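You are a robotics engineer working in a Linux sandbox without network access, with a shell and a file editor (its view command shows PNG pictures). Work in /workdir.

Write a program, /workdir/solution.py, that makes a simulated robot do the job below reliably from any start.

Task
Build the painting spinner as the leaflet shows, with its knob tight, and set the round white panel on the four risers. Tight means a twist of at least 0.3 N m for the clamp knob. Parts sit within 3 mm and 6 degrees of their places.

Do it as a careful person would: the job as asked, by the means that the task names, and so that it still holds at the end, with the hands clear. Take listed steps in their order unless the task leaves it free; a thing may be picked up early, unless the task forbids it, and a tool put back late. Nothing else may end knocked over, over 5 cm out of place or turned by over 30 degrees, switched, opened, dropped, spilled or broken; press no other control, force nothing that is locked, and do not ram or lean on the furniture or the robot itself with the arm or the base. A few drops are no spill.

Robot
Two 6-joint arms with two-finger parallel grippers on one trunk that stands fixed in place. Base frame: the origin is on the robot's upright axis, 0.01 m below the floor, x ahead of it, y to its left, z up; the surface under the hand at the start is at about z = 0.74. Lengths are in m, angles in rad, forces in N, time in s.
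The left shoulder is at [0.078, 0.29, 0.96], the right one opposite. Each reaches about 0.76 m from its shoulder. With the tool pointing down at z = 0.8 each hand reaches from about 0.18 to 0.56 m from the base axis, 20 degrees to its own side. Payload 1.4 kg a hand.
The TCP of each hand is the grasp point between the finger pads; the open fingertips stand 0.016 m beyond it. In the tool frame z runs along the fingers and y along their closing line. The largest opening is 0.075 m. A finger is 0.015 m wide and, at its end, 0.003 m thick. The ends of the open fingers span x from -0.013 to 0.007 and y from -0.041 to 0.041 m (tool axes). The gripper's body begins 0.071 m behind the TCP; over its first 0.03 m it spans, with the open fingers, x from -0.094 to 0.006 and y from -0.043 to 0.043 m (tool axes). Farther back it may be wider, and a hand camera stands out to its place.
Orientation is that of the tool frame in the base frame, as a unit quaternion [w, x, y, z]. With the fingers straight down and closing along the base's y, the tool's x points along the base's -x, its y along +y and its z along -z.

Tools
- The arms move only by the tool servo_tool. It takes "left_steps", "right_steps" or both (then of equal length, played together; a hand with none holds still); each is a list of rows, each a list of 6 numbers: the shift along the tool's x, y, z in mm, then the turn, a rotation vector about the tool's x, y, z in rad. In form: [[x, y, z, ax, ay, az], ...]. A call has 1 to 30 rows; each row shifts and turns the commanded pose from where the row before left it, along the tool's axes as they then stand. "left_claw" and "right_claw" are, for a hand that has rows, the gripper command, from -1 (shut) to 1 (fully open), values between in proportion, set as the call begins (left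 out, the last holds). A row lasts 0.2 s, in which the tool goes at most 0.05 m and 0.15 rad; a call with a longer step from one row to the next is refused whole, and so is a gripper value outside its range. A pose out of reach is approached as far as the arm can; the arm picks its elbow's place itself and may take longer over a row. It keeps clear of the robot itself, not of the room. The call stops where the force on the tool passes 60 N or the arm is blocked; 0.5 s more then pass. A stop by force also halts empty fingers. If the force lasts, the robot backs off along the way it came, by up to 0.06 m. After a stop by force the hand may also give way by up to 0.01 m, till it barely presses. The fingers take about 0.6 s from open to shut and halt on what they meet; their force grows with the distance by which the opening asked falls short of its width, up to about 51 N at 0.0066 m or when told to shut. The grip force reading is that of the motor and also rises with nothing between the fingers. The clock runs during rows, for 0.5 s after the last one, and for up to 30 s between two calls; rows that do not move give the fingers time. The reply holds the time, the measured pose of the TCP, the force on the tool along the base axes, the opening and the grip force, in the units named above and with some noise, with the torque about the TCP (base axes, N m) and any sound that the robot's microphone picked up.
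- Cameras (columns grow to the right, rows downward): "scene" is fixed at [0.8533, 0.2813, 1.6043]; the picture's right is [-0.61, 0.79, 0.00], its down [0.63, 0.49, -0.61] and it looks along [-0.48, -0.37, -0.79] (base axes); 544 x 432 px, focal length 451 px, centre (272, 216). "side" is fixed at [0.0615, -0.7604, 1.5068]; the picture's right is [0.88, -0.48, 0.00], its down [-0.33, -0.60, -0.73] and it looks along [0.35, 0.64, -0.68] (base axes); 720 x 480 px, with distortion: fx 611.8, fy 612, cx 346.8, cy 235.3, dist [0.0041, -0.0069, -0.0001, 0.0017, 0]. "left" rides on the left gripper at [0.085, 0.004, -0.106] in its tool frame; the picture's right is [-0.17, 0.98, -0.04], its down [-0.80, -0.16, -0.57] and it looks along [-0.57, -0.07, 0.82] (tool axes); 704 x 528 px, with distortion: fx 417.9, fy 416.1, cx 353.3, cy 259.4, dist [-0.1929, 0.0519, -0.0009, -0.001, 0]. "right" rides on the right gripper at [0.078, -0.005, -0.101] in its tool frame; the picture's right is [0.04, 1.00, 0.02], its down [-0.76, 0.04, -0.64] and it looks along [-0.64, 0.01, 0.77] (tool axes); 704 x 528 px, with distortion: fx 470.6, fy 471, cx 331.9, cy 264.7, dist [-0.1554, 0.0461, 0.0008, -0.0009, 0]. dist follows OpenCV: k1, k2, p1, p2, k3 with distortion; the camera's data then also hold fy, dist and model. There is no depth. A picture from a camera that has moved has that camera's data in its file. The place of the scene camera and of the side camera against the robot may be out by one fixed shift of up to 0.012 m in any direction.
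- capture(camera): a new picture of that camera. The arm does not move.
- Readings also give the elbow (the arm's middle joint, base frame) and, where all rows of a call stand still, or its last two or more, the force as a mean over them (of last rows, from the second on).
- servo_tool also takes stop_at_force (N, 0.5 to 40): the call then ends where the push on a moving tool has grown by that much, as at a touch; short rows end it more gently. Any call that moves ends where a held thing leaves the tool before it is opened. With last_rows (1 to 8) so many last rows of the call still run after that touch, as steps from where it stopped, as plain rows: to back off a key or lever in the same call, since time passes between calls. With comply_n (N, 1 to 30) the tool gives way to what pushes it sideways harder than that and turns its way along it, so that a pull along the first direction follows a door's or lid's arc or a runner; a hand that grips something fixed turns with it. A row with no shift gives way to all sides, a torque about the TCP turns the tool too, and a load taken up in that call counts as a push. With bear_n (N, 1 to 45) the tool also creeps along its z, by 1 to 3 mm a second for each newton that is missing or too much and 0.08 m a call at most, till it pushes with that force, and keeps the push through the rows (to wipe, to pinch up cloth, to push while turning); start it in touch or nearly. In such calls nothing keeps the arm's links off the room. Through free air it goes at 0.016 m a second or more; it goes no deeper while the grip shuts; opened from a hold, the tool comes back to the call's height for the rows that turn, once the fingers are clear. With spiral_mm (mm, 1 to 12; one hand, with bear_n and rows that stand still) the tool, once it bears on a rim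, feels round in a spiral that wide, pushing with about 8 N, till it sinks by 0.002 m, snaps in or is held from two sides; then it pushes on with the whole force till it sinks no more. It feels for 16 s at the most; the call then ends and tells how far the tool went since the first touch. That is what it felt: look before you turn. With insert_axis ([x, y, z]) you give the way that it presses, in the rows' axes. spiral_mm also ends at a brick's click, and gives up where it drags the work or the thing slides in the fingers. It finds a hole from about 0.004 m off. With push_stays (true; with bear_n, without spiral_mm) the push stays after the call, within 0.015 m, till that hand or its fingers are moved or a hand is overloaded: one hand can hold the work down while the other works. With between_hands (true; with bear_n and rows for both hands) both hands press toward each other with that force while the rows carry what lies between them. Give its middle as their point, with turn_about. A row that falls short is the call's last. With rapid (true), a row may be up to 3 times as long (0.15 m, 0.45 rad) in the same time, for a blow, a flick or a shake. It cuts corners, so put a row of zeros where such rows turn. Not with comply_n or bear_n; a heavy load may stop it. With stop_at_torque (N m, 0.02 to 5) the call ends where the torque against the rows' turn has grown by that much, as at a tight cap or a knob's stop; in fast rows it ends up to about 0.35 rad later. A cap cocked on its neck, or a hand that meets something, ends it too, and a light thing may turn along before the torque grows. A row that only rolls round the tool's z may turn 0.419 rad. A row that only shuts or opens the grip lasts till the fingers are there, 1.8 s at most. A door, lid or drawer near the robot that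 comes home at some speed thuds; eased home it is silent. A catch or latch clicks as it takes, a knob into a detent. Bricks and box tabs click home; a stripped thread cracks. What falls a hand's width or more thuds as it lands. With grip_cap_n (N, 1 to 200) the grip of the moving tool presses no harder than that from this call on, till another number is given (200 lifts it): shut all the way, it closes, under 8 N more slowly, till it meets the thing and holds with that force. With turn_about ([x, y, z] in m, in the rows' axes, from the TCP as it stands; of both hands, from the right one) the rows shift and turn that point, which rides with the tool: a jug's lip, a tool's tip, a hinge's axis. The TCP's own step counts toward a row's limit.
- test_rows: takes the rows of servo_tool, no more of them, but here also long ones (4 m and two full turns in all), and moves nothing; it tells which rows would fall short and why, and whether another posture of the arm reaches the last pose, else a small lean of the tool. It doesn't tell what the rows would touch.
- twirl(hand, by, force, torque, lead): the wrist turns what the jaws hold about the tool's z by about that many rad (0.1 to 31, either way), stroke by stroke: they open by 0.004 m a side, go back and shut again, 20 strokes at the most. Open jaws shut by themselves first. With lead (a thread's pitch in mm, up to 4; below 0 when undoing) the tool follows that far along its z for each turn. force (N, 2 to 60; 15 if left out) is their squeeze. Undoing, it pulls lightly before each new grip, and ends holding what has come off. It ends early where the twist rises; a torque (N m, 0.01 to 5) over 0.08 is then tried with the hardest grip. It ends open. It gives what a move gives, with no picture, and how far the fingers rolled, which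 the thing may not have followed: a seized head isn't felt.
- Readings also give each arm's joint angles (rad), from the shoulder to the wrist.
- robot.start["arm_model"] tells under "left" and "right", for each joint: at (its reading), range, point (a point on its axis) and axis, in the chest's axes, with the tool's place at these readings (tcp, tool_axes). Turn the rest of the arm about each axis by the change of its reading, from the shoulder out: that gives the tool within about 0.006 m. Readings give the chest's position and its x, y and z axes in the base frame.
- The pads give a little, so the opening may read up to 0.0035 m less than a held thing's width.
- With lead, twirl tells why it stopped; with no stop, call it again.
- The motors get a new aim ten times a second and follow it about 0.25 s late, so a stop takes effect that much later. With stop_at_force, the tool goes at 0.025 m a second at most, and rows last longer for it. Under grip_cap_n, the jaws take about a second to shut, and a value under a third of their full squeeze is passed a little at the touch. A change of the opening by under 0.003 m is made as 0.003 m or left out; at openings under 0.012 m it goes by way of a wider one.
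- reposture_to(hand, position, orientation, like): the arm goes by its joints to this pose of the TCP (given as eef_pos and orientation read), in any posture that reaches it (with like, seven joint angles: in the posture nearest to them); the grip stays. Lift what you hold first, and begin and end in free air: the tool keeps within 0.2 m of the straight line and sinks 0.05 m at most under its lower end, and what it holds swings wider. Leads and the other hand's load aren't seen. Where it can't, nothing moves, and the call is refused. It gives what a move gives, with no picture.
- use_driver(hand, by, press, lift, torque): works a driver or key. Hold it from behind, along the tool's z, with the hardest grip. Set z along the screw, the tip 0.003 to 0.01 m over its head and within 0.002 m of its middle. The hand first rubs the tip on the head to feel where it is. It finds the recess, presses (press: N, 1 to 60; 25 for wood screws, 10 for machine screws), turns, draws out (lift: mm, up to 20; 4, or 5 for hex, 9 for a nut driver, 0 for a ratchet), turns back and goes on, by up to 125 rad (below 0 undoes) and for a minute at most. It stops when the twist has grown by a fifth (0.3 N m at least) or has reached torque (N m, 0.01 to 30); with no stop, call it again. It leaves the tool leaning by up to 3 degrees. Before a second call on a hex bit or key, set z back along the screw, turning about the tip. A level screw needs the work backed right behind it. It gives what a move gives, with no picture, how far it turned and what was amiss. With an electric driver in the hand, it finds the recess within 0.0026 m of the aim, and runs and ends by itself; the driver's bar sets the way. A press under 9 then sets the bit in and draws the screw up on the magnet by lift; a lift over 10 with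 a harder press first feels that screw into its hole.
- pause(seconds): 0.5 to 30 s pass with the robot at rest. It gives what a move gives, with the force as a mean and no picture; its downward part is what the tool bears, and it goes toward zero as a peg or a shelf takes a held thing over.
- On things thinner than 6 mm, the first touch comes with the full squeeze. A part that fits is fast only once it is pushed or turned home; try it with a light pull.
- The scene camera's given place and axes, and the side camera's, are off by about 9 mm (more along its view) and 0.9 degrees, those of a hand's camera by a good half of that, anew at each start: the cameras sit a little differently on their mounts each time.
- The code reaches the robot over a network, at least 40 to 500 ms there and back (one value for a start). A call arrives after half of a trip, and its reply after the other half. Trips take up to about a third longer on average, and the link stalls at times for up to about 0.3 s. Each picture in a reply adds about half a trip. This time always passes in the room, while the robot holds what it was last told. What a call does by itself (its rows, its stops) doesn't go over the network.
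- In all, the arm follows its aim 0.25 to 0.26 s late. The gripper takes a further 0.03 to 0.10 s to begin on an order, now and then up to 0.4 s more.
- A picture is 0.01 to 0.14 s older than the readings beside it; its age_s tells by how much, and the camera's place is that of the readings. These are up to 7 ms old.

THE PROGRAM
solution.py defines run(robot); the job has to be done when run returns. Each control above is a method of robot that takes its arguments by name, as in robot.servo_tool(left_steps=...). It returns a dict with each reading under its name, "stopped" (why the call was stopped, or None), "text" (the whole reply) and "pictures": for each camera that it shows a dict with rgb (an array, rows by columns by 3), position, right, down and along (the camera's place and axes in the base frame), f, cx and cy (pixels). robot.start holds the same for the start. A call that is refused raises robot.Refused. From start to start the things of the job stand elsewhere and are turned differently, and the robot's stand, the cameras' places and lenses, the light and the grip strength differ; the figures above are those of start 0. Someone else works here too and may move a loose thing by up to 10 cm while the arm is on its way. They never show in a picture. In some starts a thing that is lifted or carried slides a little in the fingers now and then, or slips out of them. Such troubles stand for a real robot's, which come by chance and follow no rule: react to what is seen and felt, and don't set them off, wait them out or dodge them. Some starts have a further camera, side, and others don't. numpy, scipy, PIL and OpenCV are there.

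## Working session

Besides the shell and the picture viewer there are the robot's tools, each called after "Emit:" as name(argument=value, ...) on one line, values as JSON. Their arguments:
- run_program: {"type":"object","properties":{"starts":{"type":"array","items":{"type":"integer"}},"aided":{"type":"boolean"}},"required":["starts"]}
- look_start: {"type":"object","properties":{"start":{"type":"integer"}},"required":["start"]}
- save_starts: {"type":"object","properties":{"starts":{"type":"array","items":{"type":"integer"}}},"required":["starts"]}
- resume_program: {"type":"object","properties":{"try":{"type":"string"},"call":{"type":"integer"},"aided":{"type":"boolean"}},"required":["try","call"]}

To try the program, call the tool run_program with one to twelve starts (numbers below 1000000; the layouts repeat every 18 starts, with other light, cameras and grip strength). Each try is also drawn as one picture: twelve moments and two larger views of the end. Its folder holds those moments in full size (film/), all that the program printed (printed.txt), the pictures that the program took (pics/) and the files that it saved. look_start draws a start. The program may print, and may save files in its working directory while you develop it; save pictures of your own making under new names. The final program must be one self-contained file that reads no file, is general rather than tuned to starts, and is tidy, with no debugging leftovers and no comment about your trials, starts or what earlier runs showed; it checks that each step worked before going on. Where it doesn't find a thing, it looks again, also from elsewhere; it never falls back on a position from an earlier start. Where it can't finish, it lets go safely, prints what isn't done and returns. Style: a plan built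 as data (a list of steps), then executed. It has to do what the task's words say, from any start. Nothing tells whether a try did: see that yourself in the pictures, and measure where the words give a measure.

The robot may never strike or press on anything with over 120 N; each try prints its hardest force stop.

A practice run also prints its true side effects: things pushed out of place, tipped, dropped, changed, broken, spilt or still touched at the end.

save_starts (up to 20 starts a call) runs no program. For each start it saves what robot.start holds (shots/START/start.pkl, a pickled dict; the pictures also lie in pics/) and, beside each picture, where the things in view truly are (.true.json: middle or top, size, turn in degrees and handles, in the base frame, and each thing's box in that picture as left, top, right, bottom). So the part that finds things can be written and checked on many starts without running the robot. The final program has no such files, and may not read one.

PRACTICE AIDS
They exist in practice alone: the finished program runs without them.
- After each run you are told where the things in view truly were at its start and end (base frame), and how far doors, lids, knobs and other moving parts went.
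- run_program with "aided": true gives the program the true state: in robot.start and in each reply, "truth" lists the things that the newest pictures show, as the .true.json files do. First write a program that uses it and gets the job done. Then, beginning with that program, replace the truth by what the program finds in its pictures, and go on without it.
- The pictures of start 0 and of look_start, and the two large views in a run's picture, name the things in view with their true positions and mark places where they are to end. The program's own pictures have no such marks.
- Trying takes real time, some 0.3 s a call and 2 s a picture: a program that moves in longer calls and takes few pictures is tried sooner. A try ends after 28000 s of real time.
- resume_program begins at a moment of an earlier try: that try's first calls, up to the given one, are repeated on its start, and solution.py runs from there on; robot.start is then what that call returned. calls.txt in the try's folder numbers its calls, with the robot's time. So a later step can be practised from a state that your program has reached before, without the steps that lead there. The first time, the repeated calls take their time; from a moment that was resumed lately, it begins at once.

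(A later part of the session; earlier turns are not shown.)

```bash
        index, _ = cheapest(costs, lambda i: 100 / max(steps(i) - 1, .1) - 100 / free.cumprod().sum(), 120)
        if not index or steps(*index) < 5:
            raise Trouble("there is no room to hold the cross")
        trace("brace", steps(*index), free.cumprod().sum(), spoke[index] / DEG, yaw[index] / DEG, pitch[index] / DEG)  # dev
        return braces[index], (steps(*index) - 1) * 10 * DEG

    def stroke(self, arm, tool, length):
        """Turn the gripped knob clockwise, in steps that shrink as the twist rises; gives the angle turned."""
        middle, turned, idle = place(self.on_axis(0)), 0., np.clip(arm.moment[2], 0, .15)
        while turned < length and self.knob_twist < AIMED_TWIST:
            step = 50 if self.knob_turned < 3 * 360 * DEG else 25
            if self.knob_twist > .2:
                step = np.clip((AIMED_TWIST - self.knob_twist) * 45, 4, 15)
            step = min(step * DEG, length - turned)
            arm.circle(about(middle, -turned * Z) @ tool, middle, -step)
            turned, self.knob_turned = turned + step, self.knob_turned + step
            torque = arm.moment + np.cross(place(arm.at) - middle, arm.force) / 1000
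            self.knob_twist = max(self.knob_twist, torque[2] - idle)
            trace("  turn", self.knob_turned / DEG, torque[2], idle, gap(arm.aim, arm.read) * [1, 1, 1, 57, 57, 57], arm.force, true_of("knob"), true_of("hub"))  # dev
        return turned

    def screw_on_knob(self):
        """Set the knob on the stud and turn it tight, while the other hand holds the cross."""
        knob = self.all_of(KNOB)[0]
        plan = self.plan_fitting(knob) if knob.fitted else self.fetch(KNOB)
        if not plan:
            raise Trouble("there is no way to turn the knob")
        arm, helper, opening = plan.arm, self.other(plan.arm), knob.width(plan.grip) + 11
        if not knob.fitted:
            self.knob_turned = self.knob_twist = 0.
            self.take(plan, self.lift_for(knob))
        else:
            arm.open(opening)
        tool = plan.goal @ self.ideal_grip(knob, plan.grip)
        self.park(helper)
        self.travel(arm, raised(tool, 30))
        self.sight_spinner([self.look(arm)])
        brace, length = self.plan_brace(arm, tool)
        helper.open(0)
        self.travel(helper, raised(brace, 40))
        self.look(helper)
        helper.glide(brace)
        shift = place(self.sight_spinner([self.look_at_load(arm) if arm.load else self.look(arm)]) @ plan.goal) - place(plan.goal)
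        tool = start = pose(shift) @ tool
        if arm.load:
            start = pose(shift) @ plan.goal @ arm.grip
            arm.glide(raised(start, 16))
            arm.settle(raised(start, 11), .7, .2)
            trace("hover", gap(arm.at, start)[:3], true_of("knob"), true_of("hub"))  # dev
            arm.sink(start, 1, 4)
            start = raised(start, arm.height_over(start) - 5)
        while self.knob_twist < AIMED_TWIST:
            if not arm.load:
                arm.glide(tool)
                arm.settle(tool, 1.5)
                arm.open(0)
                start = raised(tool, -3 if self.knob_turned < 360 * DEG else -1)
            if not arm.holds(knob, plan.grip) or self.knob_turned > 10 * 360 * DEG:
                knob.fitted, knob.lost = False, True
                raise Trouble("the knob doesn't take the thread")
            before = self.knob_twist
            turned = self.stroke(arm, start, length)
            arm.load, knob.at, knob.fitted = None, plan.goal, True
            end = about(place(knob.at), -turned * Z) @ tool
            arm.open(opening)
            if self.knob_twist >= AIMED_TWIST or min(before, self.knob_twist) > TIGHT:
                break
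            arm.circle(end, place(knob.at), turned)
        arm.glide(raised(arm.at, 8))
        arm.glide(backed(arm.at, APPROACH))
        helper.glide(raised(about(place(knob.at), -3 * DEG * Z) @ brace, 40))
        self.note_turn(-5 * DEG)
        self.park(helper)
        self.check_seated(arm, knob, plan.goal)

    @staticmethod
    def ideal_grip(part, grip):
        """The planned grip that is most like an actual one."""
        grips = part.grips()[0].reshape(-1, 4, 4)
        nearest = grips[norm(gap(grips, grip)[:, 3:], axis=1).argmin()]
        return pose(turn=gap(grip, nearest)[5] * Z) @ nearest

    # ---- the panel

    def edge_grips(self, arm, panel, at, pivot):
        """The easiest way to hold the panel by its rim: cost, its pose turned to suit, and the tilt that the wrist needs."""
        yaw, dip = grid(heading(place(at) - arm.root) + np.arange(10, 75, 3) * DEG, np.arange(0, 20, 1.5) * DEG).T
        poses, grip = pose(place(at), yaw[:, None] * Z), self.edge_grip(panel)
        tools, low = (poses @ about(point, dip[:, None] * Y) @ grip for point in (pivot, place(grip)))
        ways = np.stack([tools, raised(tools, 25), low, self.swung(arm, low, 25), self.swung(arm, low, 50)], 1)
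        slack = arm.slack(arm.joints(arm.reading(ways))).min(1)

        def tightness(i):
            room = self.room_at(arm, ways[i], 38, [panel]).min()
            return 4 * ramp(room, 16, 4) if room > 4 else np.inf

        index, cost = cheapest(np.where(slack > .06, dip / (5 * DEG) + 2 * ramp(slack, .16, .06), np.inf), tightness, 150)
        return Carry(cost, panel, arm, grip, poses[index] @ about(pivot, dip[index] * Y)) if index else Carry()

    @staticmethod
    def edge_grip(panel):
        return pose(turn=Y * np.pi / 2) @ pose((PANEL_BITE - panel.shape.size) * Z, Z * np.pi / 2)

    @staticmethod
    def swung(arm, tools, by):
        """Level tools drawn back as the arm swings about its shoulder, which leaves the wrist as it is."""
        here, there = place(tools) - arm.root, place(backed(tools, by)) - arm.root
        outward = level(heading(here)) * (norm(there[..., :2], axis=-1) - norm(here[..., :2], axis=-1))[..., None]
        return about(arm.root, (heading(there) - heading(here))[..., None] * Z) @ pose(outward) @ tools

    def take_panel(self, arm, panel):
        if panel.lost or not self.confirm(panel, self.look_from_sides(place(panel.at), 350), panel.at, 12):
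            self.search(panel)
        plan = self.edge_grips(arm, panel, panel.at, place(self.edge_grip(panel)))
        if not plan:
            raise Trouble("there is no way to take the panel")
        tool, before = plan.goal @ plan.grip, panel.at
        trace("take panel", plan.cost, tilt(plan.goal) / DEG, true_of("round"))  # dev
        self.park(self.other(arm))
        self.travel(arm, self.swung(arm, tool, 50))
        self.refresh(panel, self.look(arm))
        if norm(place(panel.at) - place(before)) > 4:
            raise Trouble("the panel has moved")
        arm.open(38)
        arm.glide(self.swung(arm, tool, 42))
        arm.glide(tool)
        arm.settle(tool, 1.5)
        shift = (place(arm.at) - place(tool)) * [1, 1, 0]
        arm.open(0)
        arm.load, arm.grip = panel, inverse(plan.goal) @ pose(shift) @ tool
        arm.push(raised(arm.at, 30 + 110 * tilt(plan.goal)))
        arm.allow_for_lag()
        trace("panel held", arm.opening, true_of("round"), place(arm.load_at), tilt(arm.load_at) / DEG)  # dev

    def lay_panel(self):
        """Lay the panel between the risers' pins: far rim first, then the near rim is let down on the lower finger."""
        arm, watcher = self.arms
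        panel, seat = self.all_of(PANEL)[0], self.on_axis(SEATS[PANEL].height)
        far_rim = np.array([panel.shape.size * np.sqrt(.5), 0, -panel.height / 2])
        plan = self.with_best_turn(lambda: self.edge_grips(arm, panel, seat, far_rim), (-15, 15, -30, 30, -45, 45))
        if not plan:
            raise Trouble("there is no way to lay the panel")
        if not arm.load:
            self.take_panel(arm, panel)
        self.park(watcher)
        self.travel(arm, raised(plan.goal @ arm.grip, 25))
        watcher.open(FULL_OPENING)
        views = [self.look_at(watcher, place(seat), 380, yaw, 10) for yaw in (-30, 30)]
        shift = place(self.sight_spinner(views) @ seat) - place(seat)
        guess = scan(views, panel.shape, [arm.load_at], grid(span(20, 2), span(20, 2), span(6, 2)))[0]
        found = fit(views, panel.shape, guess, leeway([3, 3, 1], [1, 1, .1]), (6, 4, 3, 2, 1.5), self.things())
        trace_fit("panel", views, panel, found, gap(found.at, arm.load_at) * [1, 1, 1, 57, 57, 57], [true_of("round"), true_of("hub")])  # dev
        if found.score < .35 or not arm.holds(panel, arm.grip):
            raise Trouble("the panel is not in the fingers as expected")
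        arm.grip = inverse(found.at) @ arm.at
        tool = pose(shift) @ plan.goal @ arm.grip
        if self.room_at(arm, tool[None], 38)[0] < 2:
            raise Trouble("a riser is in the hand's way")
        arm.glide(raised(tool, 20))
        arm.settle(raised(tool, 16), 1, .2)
        trace("hover", true_of("round"), true_of("hub"))  # dev
        arm.sink(tool, 0, 5)
        trace("down", true_of("round"), true_of("hub"))  # dev
        dip = tilt(plan.goal)
        low = pose(place(plan.goal @ about(far_rim, -dip * Y) @ arm.grip) + shift - place(tool)) @ tool
        arm.load, panel.at = None, seat
        arm.open(panel.height + 5 + 2 * PANEL_BITE * dip)
        arm.push(low, 4)
        trace("low", true_of("round"), true_of("hub"))  # dev
        arm.open(38)
        arm.glide(self.swung(arm, low, 50))
        self.check_seated(arm, panel, seat)

    # ---- after trouble

    def recover(self):
        """Give up a load that isn't held right, and bring both hands clear."""
        self.unrest += .5
        for arm in self.arms:
            if arm.load and not arm.holds(arm.load, arm.grip):
                arm.load.at, arm.load.lost, arm.load = arm.load_at, True, None
            if not arm.load:
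                arm.open(arm.opening + 15)
        for arm in self.arms:
            self.withdraw(arm)
        if self.parts:
            self.find_spinner()

    def finish(self):
        """Put down whatever is still held, and leave the hands clear."""
        for arm in self.arms:
            with suppress(Trouble, self.robot.Refused):
                plan = arm.load and self.plan_aside(arm.load)
                if plan:
                    self.set_aside(plan)
                self.withdraw(arm)
E
cat > src/90_run.py <<'E'


# ---------------------------------------------------------------- the job

PLAN = [
    ("find the parts", Builder.take_stock),
    ("put the spacer collar on the spindle", Builder.fit_part, COLLAR),
    ("put the ball bearing on the collar", Builder.fit_part, BEARING),
    ("put the drip shield on the bearing", Builder.fit_part, SHIELD),
    ("put the hub on the spindle", Builder.fit_part, HUB),
    ("lay an arm in the hub, notch up", Builder.fit_part, ARM),
    ("lay the other arm across it, notch down", Builder.fit_part, ARM),
    ("put the washer on the stud", Builder.fit_part, WASHER),
    ("screw the clamp knob tight", Builder.screw_on_knob),
    *[(f"set riser {number} in its arm's middle hole", Builder.fit_part, RISER) for number in (1, 2, 3, 4)],
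    ("lay the panel on the risers", Builder.lay_panel),
]
ATTEMPTS = 6


def carry_out(builder, words, action, *arguments):
    """Do one step, trying again after trouble; tells whether it was done."""
    builder.unrest = 0.
    for attempt in range(ATTEMPTS):
        try:
            if attempt:
                builder.recover()
            action(builder, *arguments)
            return True
        except (Trouble, builder.robot.Refused) as trouble:
            trace("TROUBLE", words, trouble, [f.name for f in _tb.extract_tb(trouble.__traceback__)][1:])  # dev
            checkpoint(builder, "trouble")  # dev
            print(f"Could not yet {words}: {trouble}")
    return False


def run(robot):
    robot = _Robot(robot)  # dev
    if STATE: return resume(robot)  # dev
    builder, steps = Builder(robot), list(PLAN)
    while steps and carry_out(builder, *steps[0]):
        steps.pop(0)
        builder.done = len(PLAN) - len(steps); checkpoint(builder, PLAN[builder.done - 1][0])  # dev
    builder.finish()
    print("Not done: " + "; ".join(step[0] for step in steps) if steps else "The spinner is built.")
E
cat >> dev/harness.py <<'E'
def resume(robot):
    b=restore(robot,STATE); n=getattr(b,'done',0)
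    if getattr(b,'tag','')=='trouble': b.recover()
    for step in PLAN[n:STOP]:
        if not carry_out(b,*step): print('Not done',step[0]); break
        b.done=n=n+1; checkpoint(b,step[0])
    b.finish()
STOP=None
E
sed -i "s/^    for a in b.arms: a.hands={}/    for a in b.arms: a.hands={}\n    b.tag=tag/" dev/harness.py
sed -i 's/^from dataclasses import dataclass/from contextlib import suppress\nfrom dataclasses import dataclass/' src/10_base.py
python build.py dev
```

```text
2135 lines 106830 chars
```

```bash
cd /workdir && wc -l src/*.py && cat build.py && cat dev/harness.py
```

```text
   104 src/10_base.py
    97 src/20_kin.py
   211 src/30_shapes.py
   221 src/40_vision.py
    86 src/45_parts.py
   149 src/50_arm.py
   278 src/60_bench.py
   150 src/65_finder.py
   232 src/70_hands.py
   491 src/80_build.py
    45 src/90_run.py
  2064 total
"""build.py            -> clean solution.py
   build.py dev [script] [state.pkl] -> with the harness"""
import glob,sys,re,base64,zlib,os
os.chdir('/workdir')
src=''.join(open(f).read() for f in sorted(glob.glob('src/*.py')))
if len(sys.argv)==1:
    src=''.join(l for l in src.splitlines(True) if not l.rstrip().endswith('# dev'))
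else:
    src+=open('dev/harness.py').read()+'STATE=None\n'
    for a in sys.argv[2:]:
        if a.endswith('.pkl'): src+='STATE=%r\n_D.calls=%s\n'%(base64.b64encode(zlib.compress(open(a,'rb').read())).decode(),os.path.basename(a)[:-4])
        else: src+=open(a).read()
compile(src,'solution.py','exec'); open('solution.py','w').write(src); print(len(src.splitlines()),'lines',len(src),'chars')

# ================================================================ development harness
import pickle as _pk, time as _tm, os as _os, traceback as _tb
np.set_printoptions(precision=2,suppress=True,linewidth=220)
class _D: calls=0; t=0; n=0; truth={}; f=None; last=None; bench=None; w0=_tm.time()
def trace(*a):
    if _D.f is None: _D.f=open('trace.txt','a')
    print('%d t%.0f'%(_D.calls,_D.t),*[('%.2f'%x if isinstance(x,float) else str(x).replace('\n','')) for x in a],file=_D.f,flush=True)
def _show(v,items,z=1):
    im=cv2.resize(v.image.clip(0,255).astype(np.uint8),None,fx=z,fy=z,interpolation=cv2.INTER_CUBIC)
    for it in items:
        for u in v.outline(*it)[1]: cv2.circle(im,tuple(np.round(((u+.5)*z-.5)*16).astype(int).tolist()),11,(0,255,0),-1,cv2.LINE_AA,4)
    return im
def trace_view(b,v,f,g):
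    _D.bench=b
    trace('view',v.arm.side[0],'sc %.2f n%d'%(f.score,f.count),'chg %.1f %.2f'%(norm(g[:3]),norm(g[3:])/DEG),'trim %.1f %.2f'%(norm(v.arm.trim[:3]),norm(v.arm.trim[3:])/DEG),'s%.4f'%b.scale)
    if not hasattr(v,'call'): v.call=_D.calls; v.pic=_D.pic
    _os.makedirs('views',exist_ok=True)
    _pk.dump(dict(pic={k:x for k,x in v.pic.items() if k!='rgb'},png=cv2.imencode('.png',v.pic['rgb'])[1],at=v.at,clear=cv2.imencode('.png',v.clear.astype(np.uint8))[1],board=b.board,scale=b.scale,side=v.arm.side,lens=v.arm.lens,read=v.read,grip=v.arm.grip,parts=[(p.kind.name,p.at,p is v.arm.load) for p in b.parts]),open('views/%04d.pkl'%v.call,'wb'))
def trace_fit(tag,views,part,f,*more):
    _D.n+=1; _os.makedirs('fits',exist_ok=True)
    trace('fit#%d'%_D.n,tag,part.kind.name,'sc %.2f n%d'%(f.score,f.count),place(f.at).round(1),'tilt %.1f'%(tilt(f.at)/DEG),*[np.array(m).T.ravel() for m in more])
    v=views[-1]; p=place(f.at); z=float(np.clip(260/(2*min(part.shape.size*1.5+8,130)*v.focal[0]/norm(place(v.at)-p)),.37,4)); u=v.project(p[None])[0]
    im=cv2.getRectSubPix(_show(v,[(part.shape,f.at)],z),(260,260),tuple((np.clip(u,130/z,np.maximum(130/z,np.array(v.image.shape[1::-1])-130/z))*z).tolist()))[::-1,::-1].copy()
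    cv2.putText(im,'%d c%d %s %.2f'%(_D.n,_D.calls,tag,f.score),(3,14),0,.5,(0,255,255),1); cv2.imwrite('fits/%03d.jpg'%_D.n,im[...,::-1])
def true_of(word):
    return ' '.join('%s(%.0f %.0f %.0f y%.0f t%d)'%(word[:2],*np.array(t['centre'])*1e3,t['yaw'],t['tilt']) for t in _D.last.get('truth',[]) if word in t['name'])
class _Pk(_pk.Pickler):
    def persistent_id(s,o):
        if isinstance(o,_Robot): return 'robot'
        if isinstance(o,View): return 'none'
        if isinstance(o,Kind) or (isinstance(o,type) and globals().get(o.__name__) is o and o is not Rotation): return [k for k,v in globals().items() if v is o][0]
def checkpoint(b,tag=''):
    _os.makedirs('states',exist_ok=True)
    for a in b.arms: a.hands={}
    b.tag=tag
    with open('states/%d.pkl'%_D.calls,'wb') as f: _Pk(f,2).dump(b)
    trace('CHECKPOINT',tag,'wall %.0f cpu %.0f'%(_tm.time()-_D.w0,_tm.process_time()))
def restore(robot,blob):
    import io,base64,zlib
    u=_pk.Unpickler(io.BytesIO(zlib.decompress(base64.b64decode(blob)))); u.persistent_load=lambda k:robot if k=='robot' else None if k=='none' else globals()[k]
    b=u.load()
    for a in b.arms:
        if 'left_eef_pos' in robot.start: old=a.read; a.note(robot.start); trace('restored',gap(old,a.read))
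    b.put_board(b.board,b.scale)
    for p in b.parts: p.shape=Part(p.kind,b.scale).shape
    return b
class _Robot:
    def __init__(s,r): s.r=r; s.start=r.start; s.Refused=r.Refused; _D.last=r.start
    def __getattr__(s,n):
        def call(**k):
            r=getattr(s.r,n)(**k); _D.calls+=1; _D.t=r.get('time_s',_D.t)
            if 'truth' in r:
                _D.last=r
                for t in r['truth']: _D.truth[t['name'],tuple(np.round(t['centre'],2))]=t
            if n=='capture': _D.pic=r['pictures'][k['camera']]
            odd=[(a,r[a]) for a in r if not a.startswith(('left_','right_','chest','left joints','right joints')) and a not in('text','time_s','truth','pictures') and r[a]]
            if odd: trace('ODD',odd)
            extra=[l for l in r.get('text','').split('\n') if l.split(':')[0] not in r and n!='capture' and l.strip()]
            if extra: trace('TEXT',extra)
            return r
        return call
def resume(robot):
    b=restore(robot,STATE); n=getattr(b,'done',0)
    if getattr(b,'tag','')=='trouble': b.recover()
    for step in PLAN[n:STOP]:
        if not carry_out(b,*step): print('Not done',step[0]); break
        b.done=n=n+1; checkpoint(b,step[0])
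    b.finish()
STOP=None
```

```bash
cd /workdir && cat src/10_base.py src/20_kin.py src/30_shapes.py
```

```text
"""Builds the painting spinner with two arms, guided by the cameras on the hands.

Lengths are in mm and angles in rad; a pose is a 4 x 4 matrix in the base frame.
"""
from contextlib import suppress
from dataclasses import dataclass
from itertools import product

import cv2
import numpy as np
from scipy.spatial import ConvexHull
from scipy.spatial.transform import Rotation

X, Y, Z = np.eye(3)
DEG = np.pi / 180
norm = np.linalg.norm


class Trouble(Exception):
    """A step did not work out."""


# ---------------------------------------------------------------- poses

def pose(shift=(0, 0, 0), turn=(0, 0, 0)):
    """Pose (or stack of poses) from a shift and a rotation vector."""
    shift, turn = np.broadcast_arrays(np.asarray(shift, float), np.asarray(turn, float))
    out = np.zeros(shift.shape[:-1] + (4, 4))
    rotation = Rotation.from_rotvec(turn.reshape(-1, 3).copy()).as_matrix()
    out[..., :3, :3] = rotation.reshape(turn.shape + (3,))
    out[..., :3, 3] = shift
    out[..., 3, 3] = 1
    return out


def twist(six):
    return pose(six[..., :3], six[..., 3:])


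def untwist(at):
    turn = Rotation.from_matrix(at[..., :3, :3].reshape(-1, 3, 3)).as_rotvec()
    return np.concatenate([at[..., :3, 3], turn.reshape(at.shape[:-2] + (3,))], -1)


def inverse(at):
    return np.linalg.inv(at)


def carry(at, points):
    """Points (n x 3) moved by a pose, or by each of a stack of poses."""
    return points @ np.swapaxes(at[..., :3, :3], -1, -2) + at[..., None, :3, 3]


def place(at):
    return at[..., :3, 3]


def about(point, turn):
    """The pose that turns the world about a point."""
    return pose(point, turn) @ pose(-np.asarray(point))


def raised(at, by):
    return pose(np.multiply.outer(by, Z)) @ at


def backed(tool, by):
    return tool @ pose(np.multiply.outer(by, -Z))


def unit(v):
    return v / np.maximum(norm(v, axis=-1, keepdims=True), 1e-12)


def dot(a, b):
    return (a * b).sum(-1)


def wrap(angle, period=2 * np.pi):
    return (angle + period / 2) % period - period / 2


def heading(v):
    return np.arctan2(v[..., 1], v[..., 0])


def level(angle):
    """Level unit vector with this heading."""
    return np.stack([np.cos(angle), np.sin(angle), np.zeros_like(angle, float)], -1)


def tilt(at):
    return np.arccos(np.clip(at[..., 2, 2], -1, 1))


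def grid(*axes):
    return np.stack(np.meshgrid(*axes, indexing="ij"), -1).reshape(-1, len(axes)).astype(float)


def span(reach, step):
    """Evenly spaced values from -reach to reach, zero among them."""
    count = int(round(reach / step))
    return np.arange(-count, count + 1) * step


# ---------------------------------------------------------------- kinematics

class Kinematics:
    """An arm's geometry, and the errors by which its hand is not where the motors say."""

    # Expected size of the errors: joint zeros, joint sag, place of the arm, place of the hand.
    ERROR_SIZE = np.r_[np.array([1, 1.5, 1.5, 3, 2.5, 2]) * DEG,
                       np.array([.001, .1, .15, .6, .6, .3]) * DEG,
                       [8] * 3, [.4 * DEG] * 3, [1] * 3, [.4 * DEG] * 3]
    LINK_WEIGHTS = np.array([0, 14, 10, 8, 0, 10])

    def __init__(self, start, side):
        model = start["arm_model"][side]
        chest = pose(np.array(start["chest position"]) * 1000)
        chest[:3, :3] = np.array(start["chest axes"]).T
        real = np.ptp(model["range"], axis=1) > 0
        self.zero = np.array(model["at"])[real]
        self.limits = np.array(model["range"])[real]
        self.points = carry(chest, np.array(model["point"])[real] * 1000)
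        self.axes = unit(np.array(model["axis"])[real] @ chest[:3, :3].T)
        tool = pose(np.array(model["tcp"]) * 1000)
        tool[:3, :3] = np.array(model["tool_axes"]).T
        self.tool = twist(untwist(chest @ tool))
        self.root, shoulder, elbow, wrist = self.points[:4]
        knuckle = self.points[5] + self.axes[5] * dot(self.points[4] - self.points[5], self.axes[5])
        self.knuckle = carry(inverse(self.tool), knuckle[None])
        self.shoulder = norm((shoulder - self.root)[:2]), shoulder[2]
        self.lengths = norm(elbow - shoulder), norm(wrist - elbow), norm(knuckle - wrist)
        across = np.cross(Z, level(heading(knuckle - self.root)))
        along = self.tool[:3, 2]
        self.signs = np.sign(dot(self.axes, np.array(
            [Z, across, across, across, np.cross(along, across), along])))
        self.zero_angles = self.angles(self.tool)
        self.errors = np.zeros(len(self.ERROR_SIZE))

    def angles(self, at):
        """Heading, shoulder, elbow, wrist pitch, sideways lean and roll for a tool pose."""
        upper, fore, stub = self.lengths
        knuckle = carry(at, self.knuckle)[..., 0, :]
        along = at[..., :3, 2]
        azimuth = heading(knuckle - self.root)
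        out = level(azimuth)
        across = np.cross(Z, out)
        pitch = np.pi - np.arctan2(dot(along, out), -along[..., 2])
        far = dot(knuckle - self.root, out) - self.shoulder[0] - stub * np.sin(pitch)
        high = knuckle[..., 2] - self.shoulder[1] - stub * np.cos(pitch)
        cosine = (far ** 2 + high ** 2 - upper ** 2 - fore ** 2) / (2 * upper * fore)
        elbow = np.arccos(np.clip(cosine, -1, 1))
        shoulder = np.arctan2(far, high) - np.arctan2(fore * np.sin(elbow), upper + fore * np.cos(elbow))
        hinge = unit(np.cross(along, across))
        roll = np.arctan2(dot(at[..., :3, 1], hinge), -dot(at[..., :3, 0], hinge))
        lean = np.arcsin(np.clip(dot(along, across), -1, 1))
        return np.stack([azimuth, shoulder, elbow, pitch - shoulder - elbow, lean, roll], -1)

    def joints(self, at):
        return self.zero + self.signs * (self.angles(at) - self.zero_angles)

    def slack(self, q):
        """How far the joints are from their ends and the elbow from being straight."""
        bend = self.signs[2] * (q[..., 2] - self.zero[2]) + self.zero_angles[2]
        ends = np.minimum(q - self.limits[:, 0], self.limits[:, 1] - q).min(-1)
        return np.minimum(ends, (bend - .2) / 2)

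    def chain(self, q):
        """Tool pose, and each joint's point and axis."""
        total, points, axes = np.broadcast_to(np.eye(4), q.shape[:-1] + (4, 4)), [], []
        turns = about(self.points, self.axes * (q - self.zero)[..., None])
        for i in range(6):
            points.append(carry(total, self.points[i:i + 1])[..., 0, :])
            axes.append(total[..., :3, :3] @ self.axes[i])
            total = total @ turns[..., i, :, :]
        return total @ self.tool, np.stack(points, -2), np.stack(axes, -2)

    def forward(self, q):
        return self.chain(q)[0]

    def truly(self, read, errors=None):
        """Where the hand is when the motors read this pose."""
        errors = self.errors if errors is None else errors
        q = self.joints(read)
        tool, points, axes = self.chain(q)
        ends = np.concatenate([points[..., 1:, :], place(tool)[..., None, :]], -2)
        levers = ((points + ends) / 2)[..., None, :, :] - points[..., :, None, :]
        loads = np.triu(np.ones((6, 6))) * self.LINK_WEIGHTS / 1000
        torques = dot(np.cross((levers * loads[..., None]).sum(-2), -Z), axes)
        bent = self.forward(q + errors[..., :6] + errors[..., 6:12] * torques)
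        return (pose(self.root) @ twist(errors[..., 12:18]) @ pose(-self.root)
                @ bent @ inverse(tool) @ read @ twist(errors[..., 18:]))

    def reading_for(self, true):
        """What the motors have to read for the hand to be at this pose."""
        read = true
        for _ in range(3):
            read = read @ inverse(self.truly(read)) @ true
        return read


# ---------------------------------------------------------------- shapes

class Shape:
    """A rigid thing: convex solids, and the edges by which a camera knows it."""

    def __init__(self, spacing=2.5):
        self.spacing = spacing
        self.points, self.runs = np.zeros((0, 3)), np.zeros((0, 3))
        self.rounds = np.zeros((0, 5))  # point on an upright axis, radius, slope of the wall
        self.solids = []

    def edge(self, points, runs):
        self.points = np.vstack([self.points, points])
        self.runs = np.vstack([self.runs, np.broadcast_to(runs, points.shape)])
        return self

    def steps(self, length):
        count = max(1, round(length / self.spacing))
        return (np.arange(count)[:, None] + .5) / count

    def line(self, a, b):
        a, b = np.array(a, float), np.array(b, float)
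        return self.edge(a + self.steps(norm(b - a)) * (b - a), unit(b - a))

    def circle(self, radius, z, x=0):
        out = level(2 * np.pi * self.steps(max(2 * np.pi * radius, 14 * self.spacing))[:, 0])
        return self.edge(out * radius + [x, 0, z], np.cross(Z, out))

    def solid(self, corners):
        self.solids.append(np.array(corners, float))
        return self

    def cone(self, r0, z0, r1, z1, middle=(0, 0), outlined=True):
        if outlined:
            low, high = np.array([*middle, z0, r0]), np.array([*middle, z1, r1])
            rows = low + self.steps(z1 - z0) * (high - low)
            self.rounds = np.vstack([self.rounds, np.c_[rows, np.full(len(rows), (r1 - r0) / (z1 - z0))]])
        out = level(np.arange(20) * np.pi / 10)
        return self.solid(np.vstack([out * r0 + [*middle, z0], out * r1 + [*middle, z1]]))

    def drum(self, radius, z0, z1):
        return self.cone(radius, z0, radius, z1).circle(radius, z0).circle(radius, z1)

    def box(self, low, high, outlined=True):
        corners = grid(*zip(low, high))
        for i, bit in product(range(8), (1, 2, 4)):
            if outlined and not i & bit:
                self.line(corners[i], corners[i | bit])
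        return self.solid(corners)

    def join(self, other, at):
        """Add another shape, turned about the upright axis or flipped."""
        self.edge(carry(at, other.points), other.runs @ at[:3, :3].T)
        self.rounds = np.vstack([self.rounds, np.c_[carry(at, other.rounds[:, :3]), other.rounds[:, 3:]]])
        self.solids += [carry(at, corners) for corners in other.solids]
        return self

    def finished(self, scale=1., lower=0.):
        """This shape lowered and scaled, with its faces and surface points worked out."""
        self.points = (self.points - lower * Z) * scale
        self.rounds = (self.rounds - [0, 0, lower, 0, 0]) * [scale, scale, scale, scale, 1]
        self.solids = [(corners - lower * Z) * scale for corners in self.solids]
        self.corners = np.vstack(self.solids)
        self.skin = np.vstack([self.corners, self.points[::3]])
        self.size = norm(self.corners, axis=1).max()
        self.faces = [np.unique(ConvexHull(c).equations.round(4), axis=0) for c in self.solids]
        return self

    def hides(self, points, eye, margin=-.2):
        """Which points the solids, grown by the margin, hide from the eye."""
        hidden = np.zeros(len(points), bool)
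        for faces in self.faces:
            here = points @ faces[:, :3].T + faces[:, 3] - margin
            there = faces[:, :3] @ eye + faces[:, 3] - margin
            cut = here / (here - there + 1e-9)
            hidden |= (np.where(here > there, cut, 0).max(1).clip(0)
                       < np.where(here < there, cut, 1).min(1).clip(None, 1))
        return hidden

    def distance(self, points):
        """A lower bound on each point's distance from the solids, negative inside."""
        return np.min([(points @ f[:, :3].T + f[:, 3]).max(-1) for f in self.faces], axis=0)

    def apart(self, poses, other, at, enough=40.):
        """The gap to another shape, for each of these poses."""
        between = inverse(at) @ poses
        gaps = np.full(len(poses), enough)
        near = ((self.distance(place(inverse(between))) < other.size + enough)
                & (other.distance(place(between)) < self.size + enough))
        if near.any():
            gaps[near] = np.minimum(other.distance(carry(between[near], self.skin)).min(1),
                                    self.distance(carry(inverse(between[near]), other.skin)).min(1))
        return np.minimum(gaps, enough)

    def outline(self, eye):
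        """Points on the edges that the eye sees, and the edges' directions there."""
        middle, radius, slope = self.rounds[:, :3], self.rounds[:, 3], self.rounds[:, 4]
        sight = eye - middle
        half = np.arccos(np.clip((radius + slope * sight[:, 2]) / norm(sight[:, :2], axis=1), -1, 1))
        points, runs = [self.points], [self.runs]
        for sign in (-1, 1):
            out = level(heading(sight) + sign * half)
            points.append(middle + radius[:, None] * out)
            runs.append(unit(Z + slope[:, None] * out))
        points, runs = np.vstack(points), np.vstack(runs)
        seen = ~self.hides(points, eye) & (np.abs(dot(runs, unit(eye - points))) < .97)
        return points[seen], runs[seen]


# The kit at full size; the board's frame is on its top, in the middle of the foot.
BOARD_LOW, BOARD_HIGH = np.array([-180, -430, -16]), np.array([160, 430, 0])
FOOT_RADIUS, BOSS_TOP, SPINDLE_TOP = 75, 23, 88
HUB_PLATE, HUB_HEIGHT = 38, 62
ARM_HOLES, ARM_HEIGHT = (78, 106, 134), 14
RISER_PEG, RISER_SHOULDER, RISER_HEIGHT = 11, 37, 51
RACK_HOLES = np.array([[-37 + 55 * i, -144.6, 4] for i in (-1.5, -.5, .5, 1.5)])
WASHER_PEG = np.array([-39.5, 280, 14])
PANEL_STAND = 55


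def board_shape():
    shape = Shape(9).box(BOARD_LOW, BOARD_HIGH, outlined=False)
    top = grid(*zip(BOARD_LOW[:2], BOARD_HIGH[:2]), [0])[[0, 1, 3, 2]]
    for a, b in zip(top, np.roll(top, 1, 0)):
        shape.line(a, b)
    shape.box(RACK_HOLES[0] + [-22, -13, -4], RACK_HOLES[-1] + [22, 13, 11])
    return shape.cone(9, 0, 9, WASHER_PEG[2], WASHER_PEG[:2], outlined=False)


def foot_shape():
    shape = Shape(3.5).drum(FOOT_RADIUS, 0, 10).cone(FOOT_RADIUS, 10, 20, 17.3, outlined=False)
    return shape.drum(20, 17.3, BOSS_TOP).cone(5.9, BOSS_TOP, 5.9, SPINDLE_TOP - 1.6).circle(4.3, SPINDLE_TOP)


def room_shape(scale, clutter):
    """The table, raised by the height of what may lie on it unseen, and the leaflet behind the board."""
    shape = Shape().box((-600, -900, -100), (600, 1200, BOARD_LOW[2] + clutter), outlined=False)
    leaflet = [grid((x, 400), (-210, 210), [z]) for x, z in ((188, -16), (290, 300))]
    return shape.solid(np.vstack(leaflet)).finished(scale)


def trunk_shape():
    """The beam that bears the arms, with the distance that the robot keeps from it, and the space by the wall."""
    shape = Shape(25).box((-160, -470, 775), (160, 470, 885))
    return shape.box((-300, -1000, 0), (1000, -800, 1500), outlined=False).finished()


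def ring_shape(radius, height, *marks):
    shape = Shape(max(1.8, radius / 22)).drum(radius, 0, height)
    for mark, z in product(marks, (0, height)):
        shape.circle(mark, z)
    return shape


def hub_shape():
    shape = Shape().cone(17.5, 0, 17.5, 33.7).circle(17.5, 0).box((-26, -26, 33.7), (26, 26, HUB_PLATE))
    for x, y in product((-19.3, 19.3), repeat=2):
        shape.box((x - 6.7, y - 6.7, HUB_PLATE), (x + 6.7, y + 6.7, 44.8))
        shape.box((x - 4.7, y - 4.7, 44.8), (x + 4.7, y + 4.7, 47.8), outlined=False)
        for a, b in ((X, Y), (-X, Y), (Y, X), (-Y, X)):
            shape.line([x, y, 47.8] + 4.7 * (a - b), [x, y, 47.8] + 4.7 * (a + b))
    shape.spacing = 1.5
    return shape.cone(3.9, HUB_PLATE, 3.9, HUB_HEIGHT).circle(3, HUB_HEIGHT)


def arm_shape():
    """An arm with its notch up."""
    shape = Shape(4).box((12.5, -12, 0), (150, 12, ARM_HEIGHT)).box((-150, -12, 0), (-12.5, 12, ARM_HEIGHT))
    shape.box((-13, -12, 0), (13, 12, ARM_HEIGHT / 2)).circle(4.3, 0).circle(4.3, ARM_HEIGHT / 2)
    for x, sign, z in product(ARM_HOLES, (-1, 1), (0, ARM_HEIGHT)):
        shape.circle(4.3, z, sign * x)
    return shape


def knob_shape():
    shape = Shape(1.8).cone(15.5, 0, 15.5, 11.3).cone(15.5, 11.3, 15, 14).cone(15, 14, 5, 16.8, outlined=False)
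    return shape.circle(15.5, 0).circle(15, 14).circle(4.5, 0)


def riser_shape():
    shape = Shape(2).drum(13, RISER_PEG, RISER_SHOULDER).cone(3.5, 0, 4, RISER_PEG, outlined=False)
    return shape.cone(5, RISER_SHOULDER, 5, 43).cone(5, 43, 2, RISER_HEIGHT)


# A finger in the tool's axes, its pad at y = 0, and the edges of it that its camera sees.
FINGER = np.array([[-44, 0, -39], [-8.2, 0, 14.6], [4.8, 0, 15.9], [6.1, 2.5, 15.5],
                   [8.8, 5.75, -15.2], [11.35, 15.4, -44.9], [12.3, 0, -59.5]])
FINGER_EDGES = ((0, 1), (1, 2), (2, 3), (3, 4), (4, 5), (2, 6))
FINGER_SECTIONS = ((-7.5, 6, 2.6, 15.8), (-28.2, 8.8, 5.8, -15.2), (-62, 13, 22.2, -66))
PAD = np.array([-1, 0, 11])  # the middle of the pads' ends
FULL_OPENING = 75


def hand_shape(opening, lens):
    """The gripper at this opening, with its camera at that place."""
    shape = Shape()
    for sign in (-1, 1):
        def spread(points):
            return (points + opening / 2 * Y) * [1, sign, 1]
        for a, b in FINGER_EDGES:
            shape.line(*spread(FINGER[[a, b]]))
        sections = [spread(grid((x0, x1), (0, thick), [z])) for x0, x1, thick, z in FINGER_SECTIONS]
        shape.solid(np.vstack(sections[:2])).solid(np.vstack(sections[1:]))
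    half = max(46, opening / 2 + 23)
    shape.box((-102, -half, -100), (18, half, -65), outlined=False)
    shape.cone(35, -200, 35, -100, (-44, 0), outlined=False)
    shape.box((-20, lens[1] - 9, lens[2] - 16), lens + [0, 9, 4], outlined=False)
    ball = unit(grid(*[(-1, 0, 1)] * 3))
    return shape.solid(lens + [5, 0, -6] + 21 * ball).finished()
```

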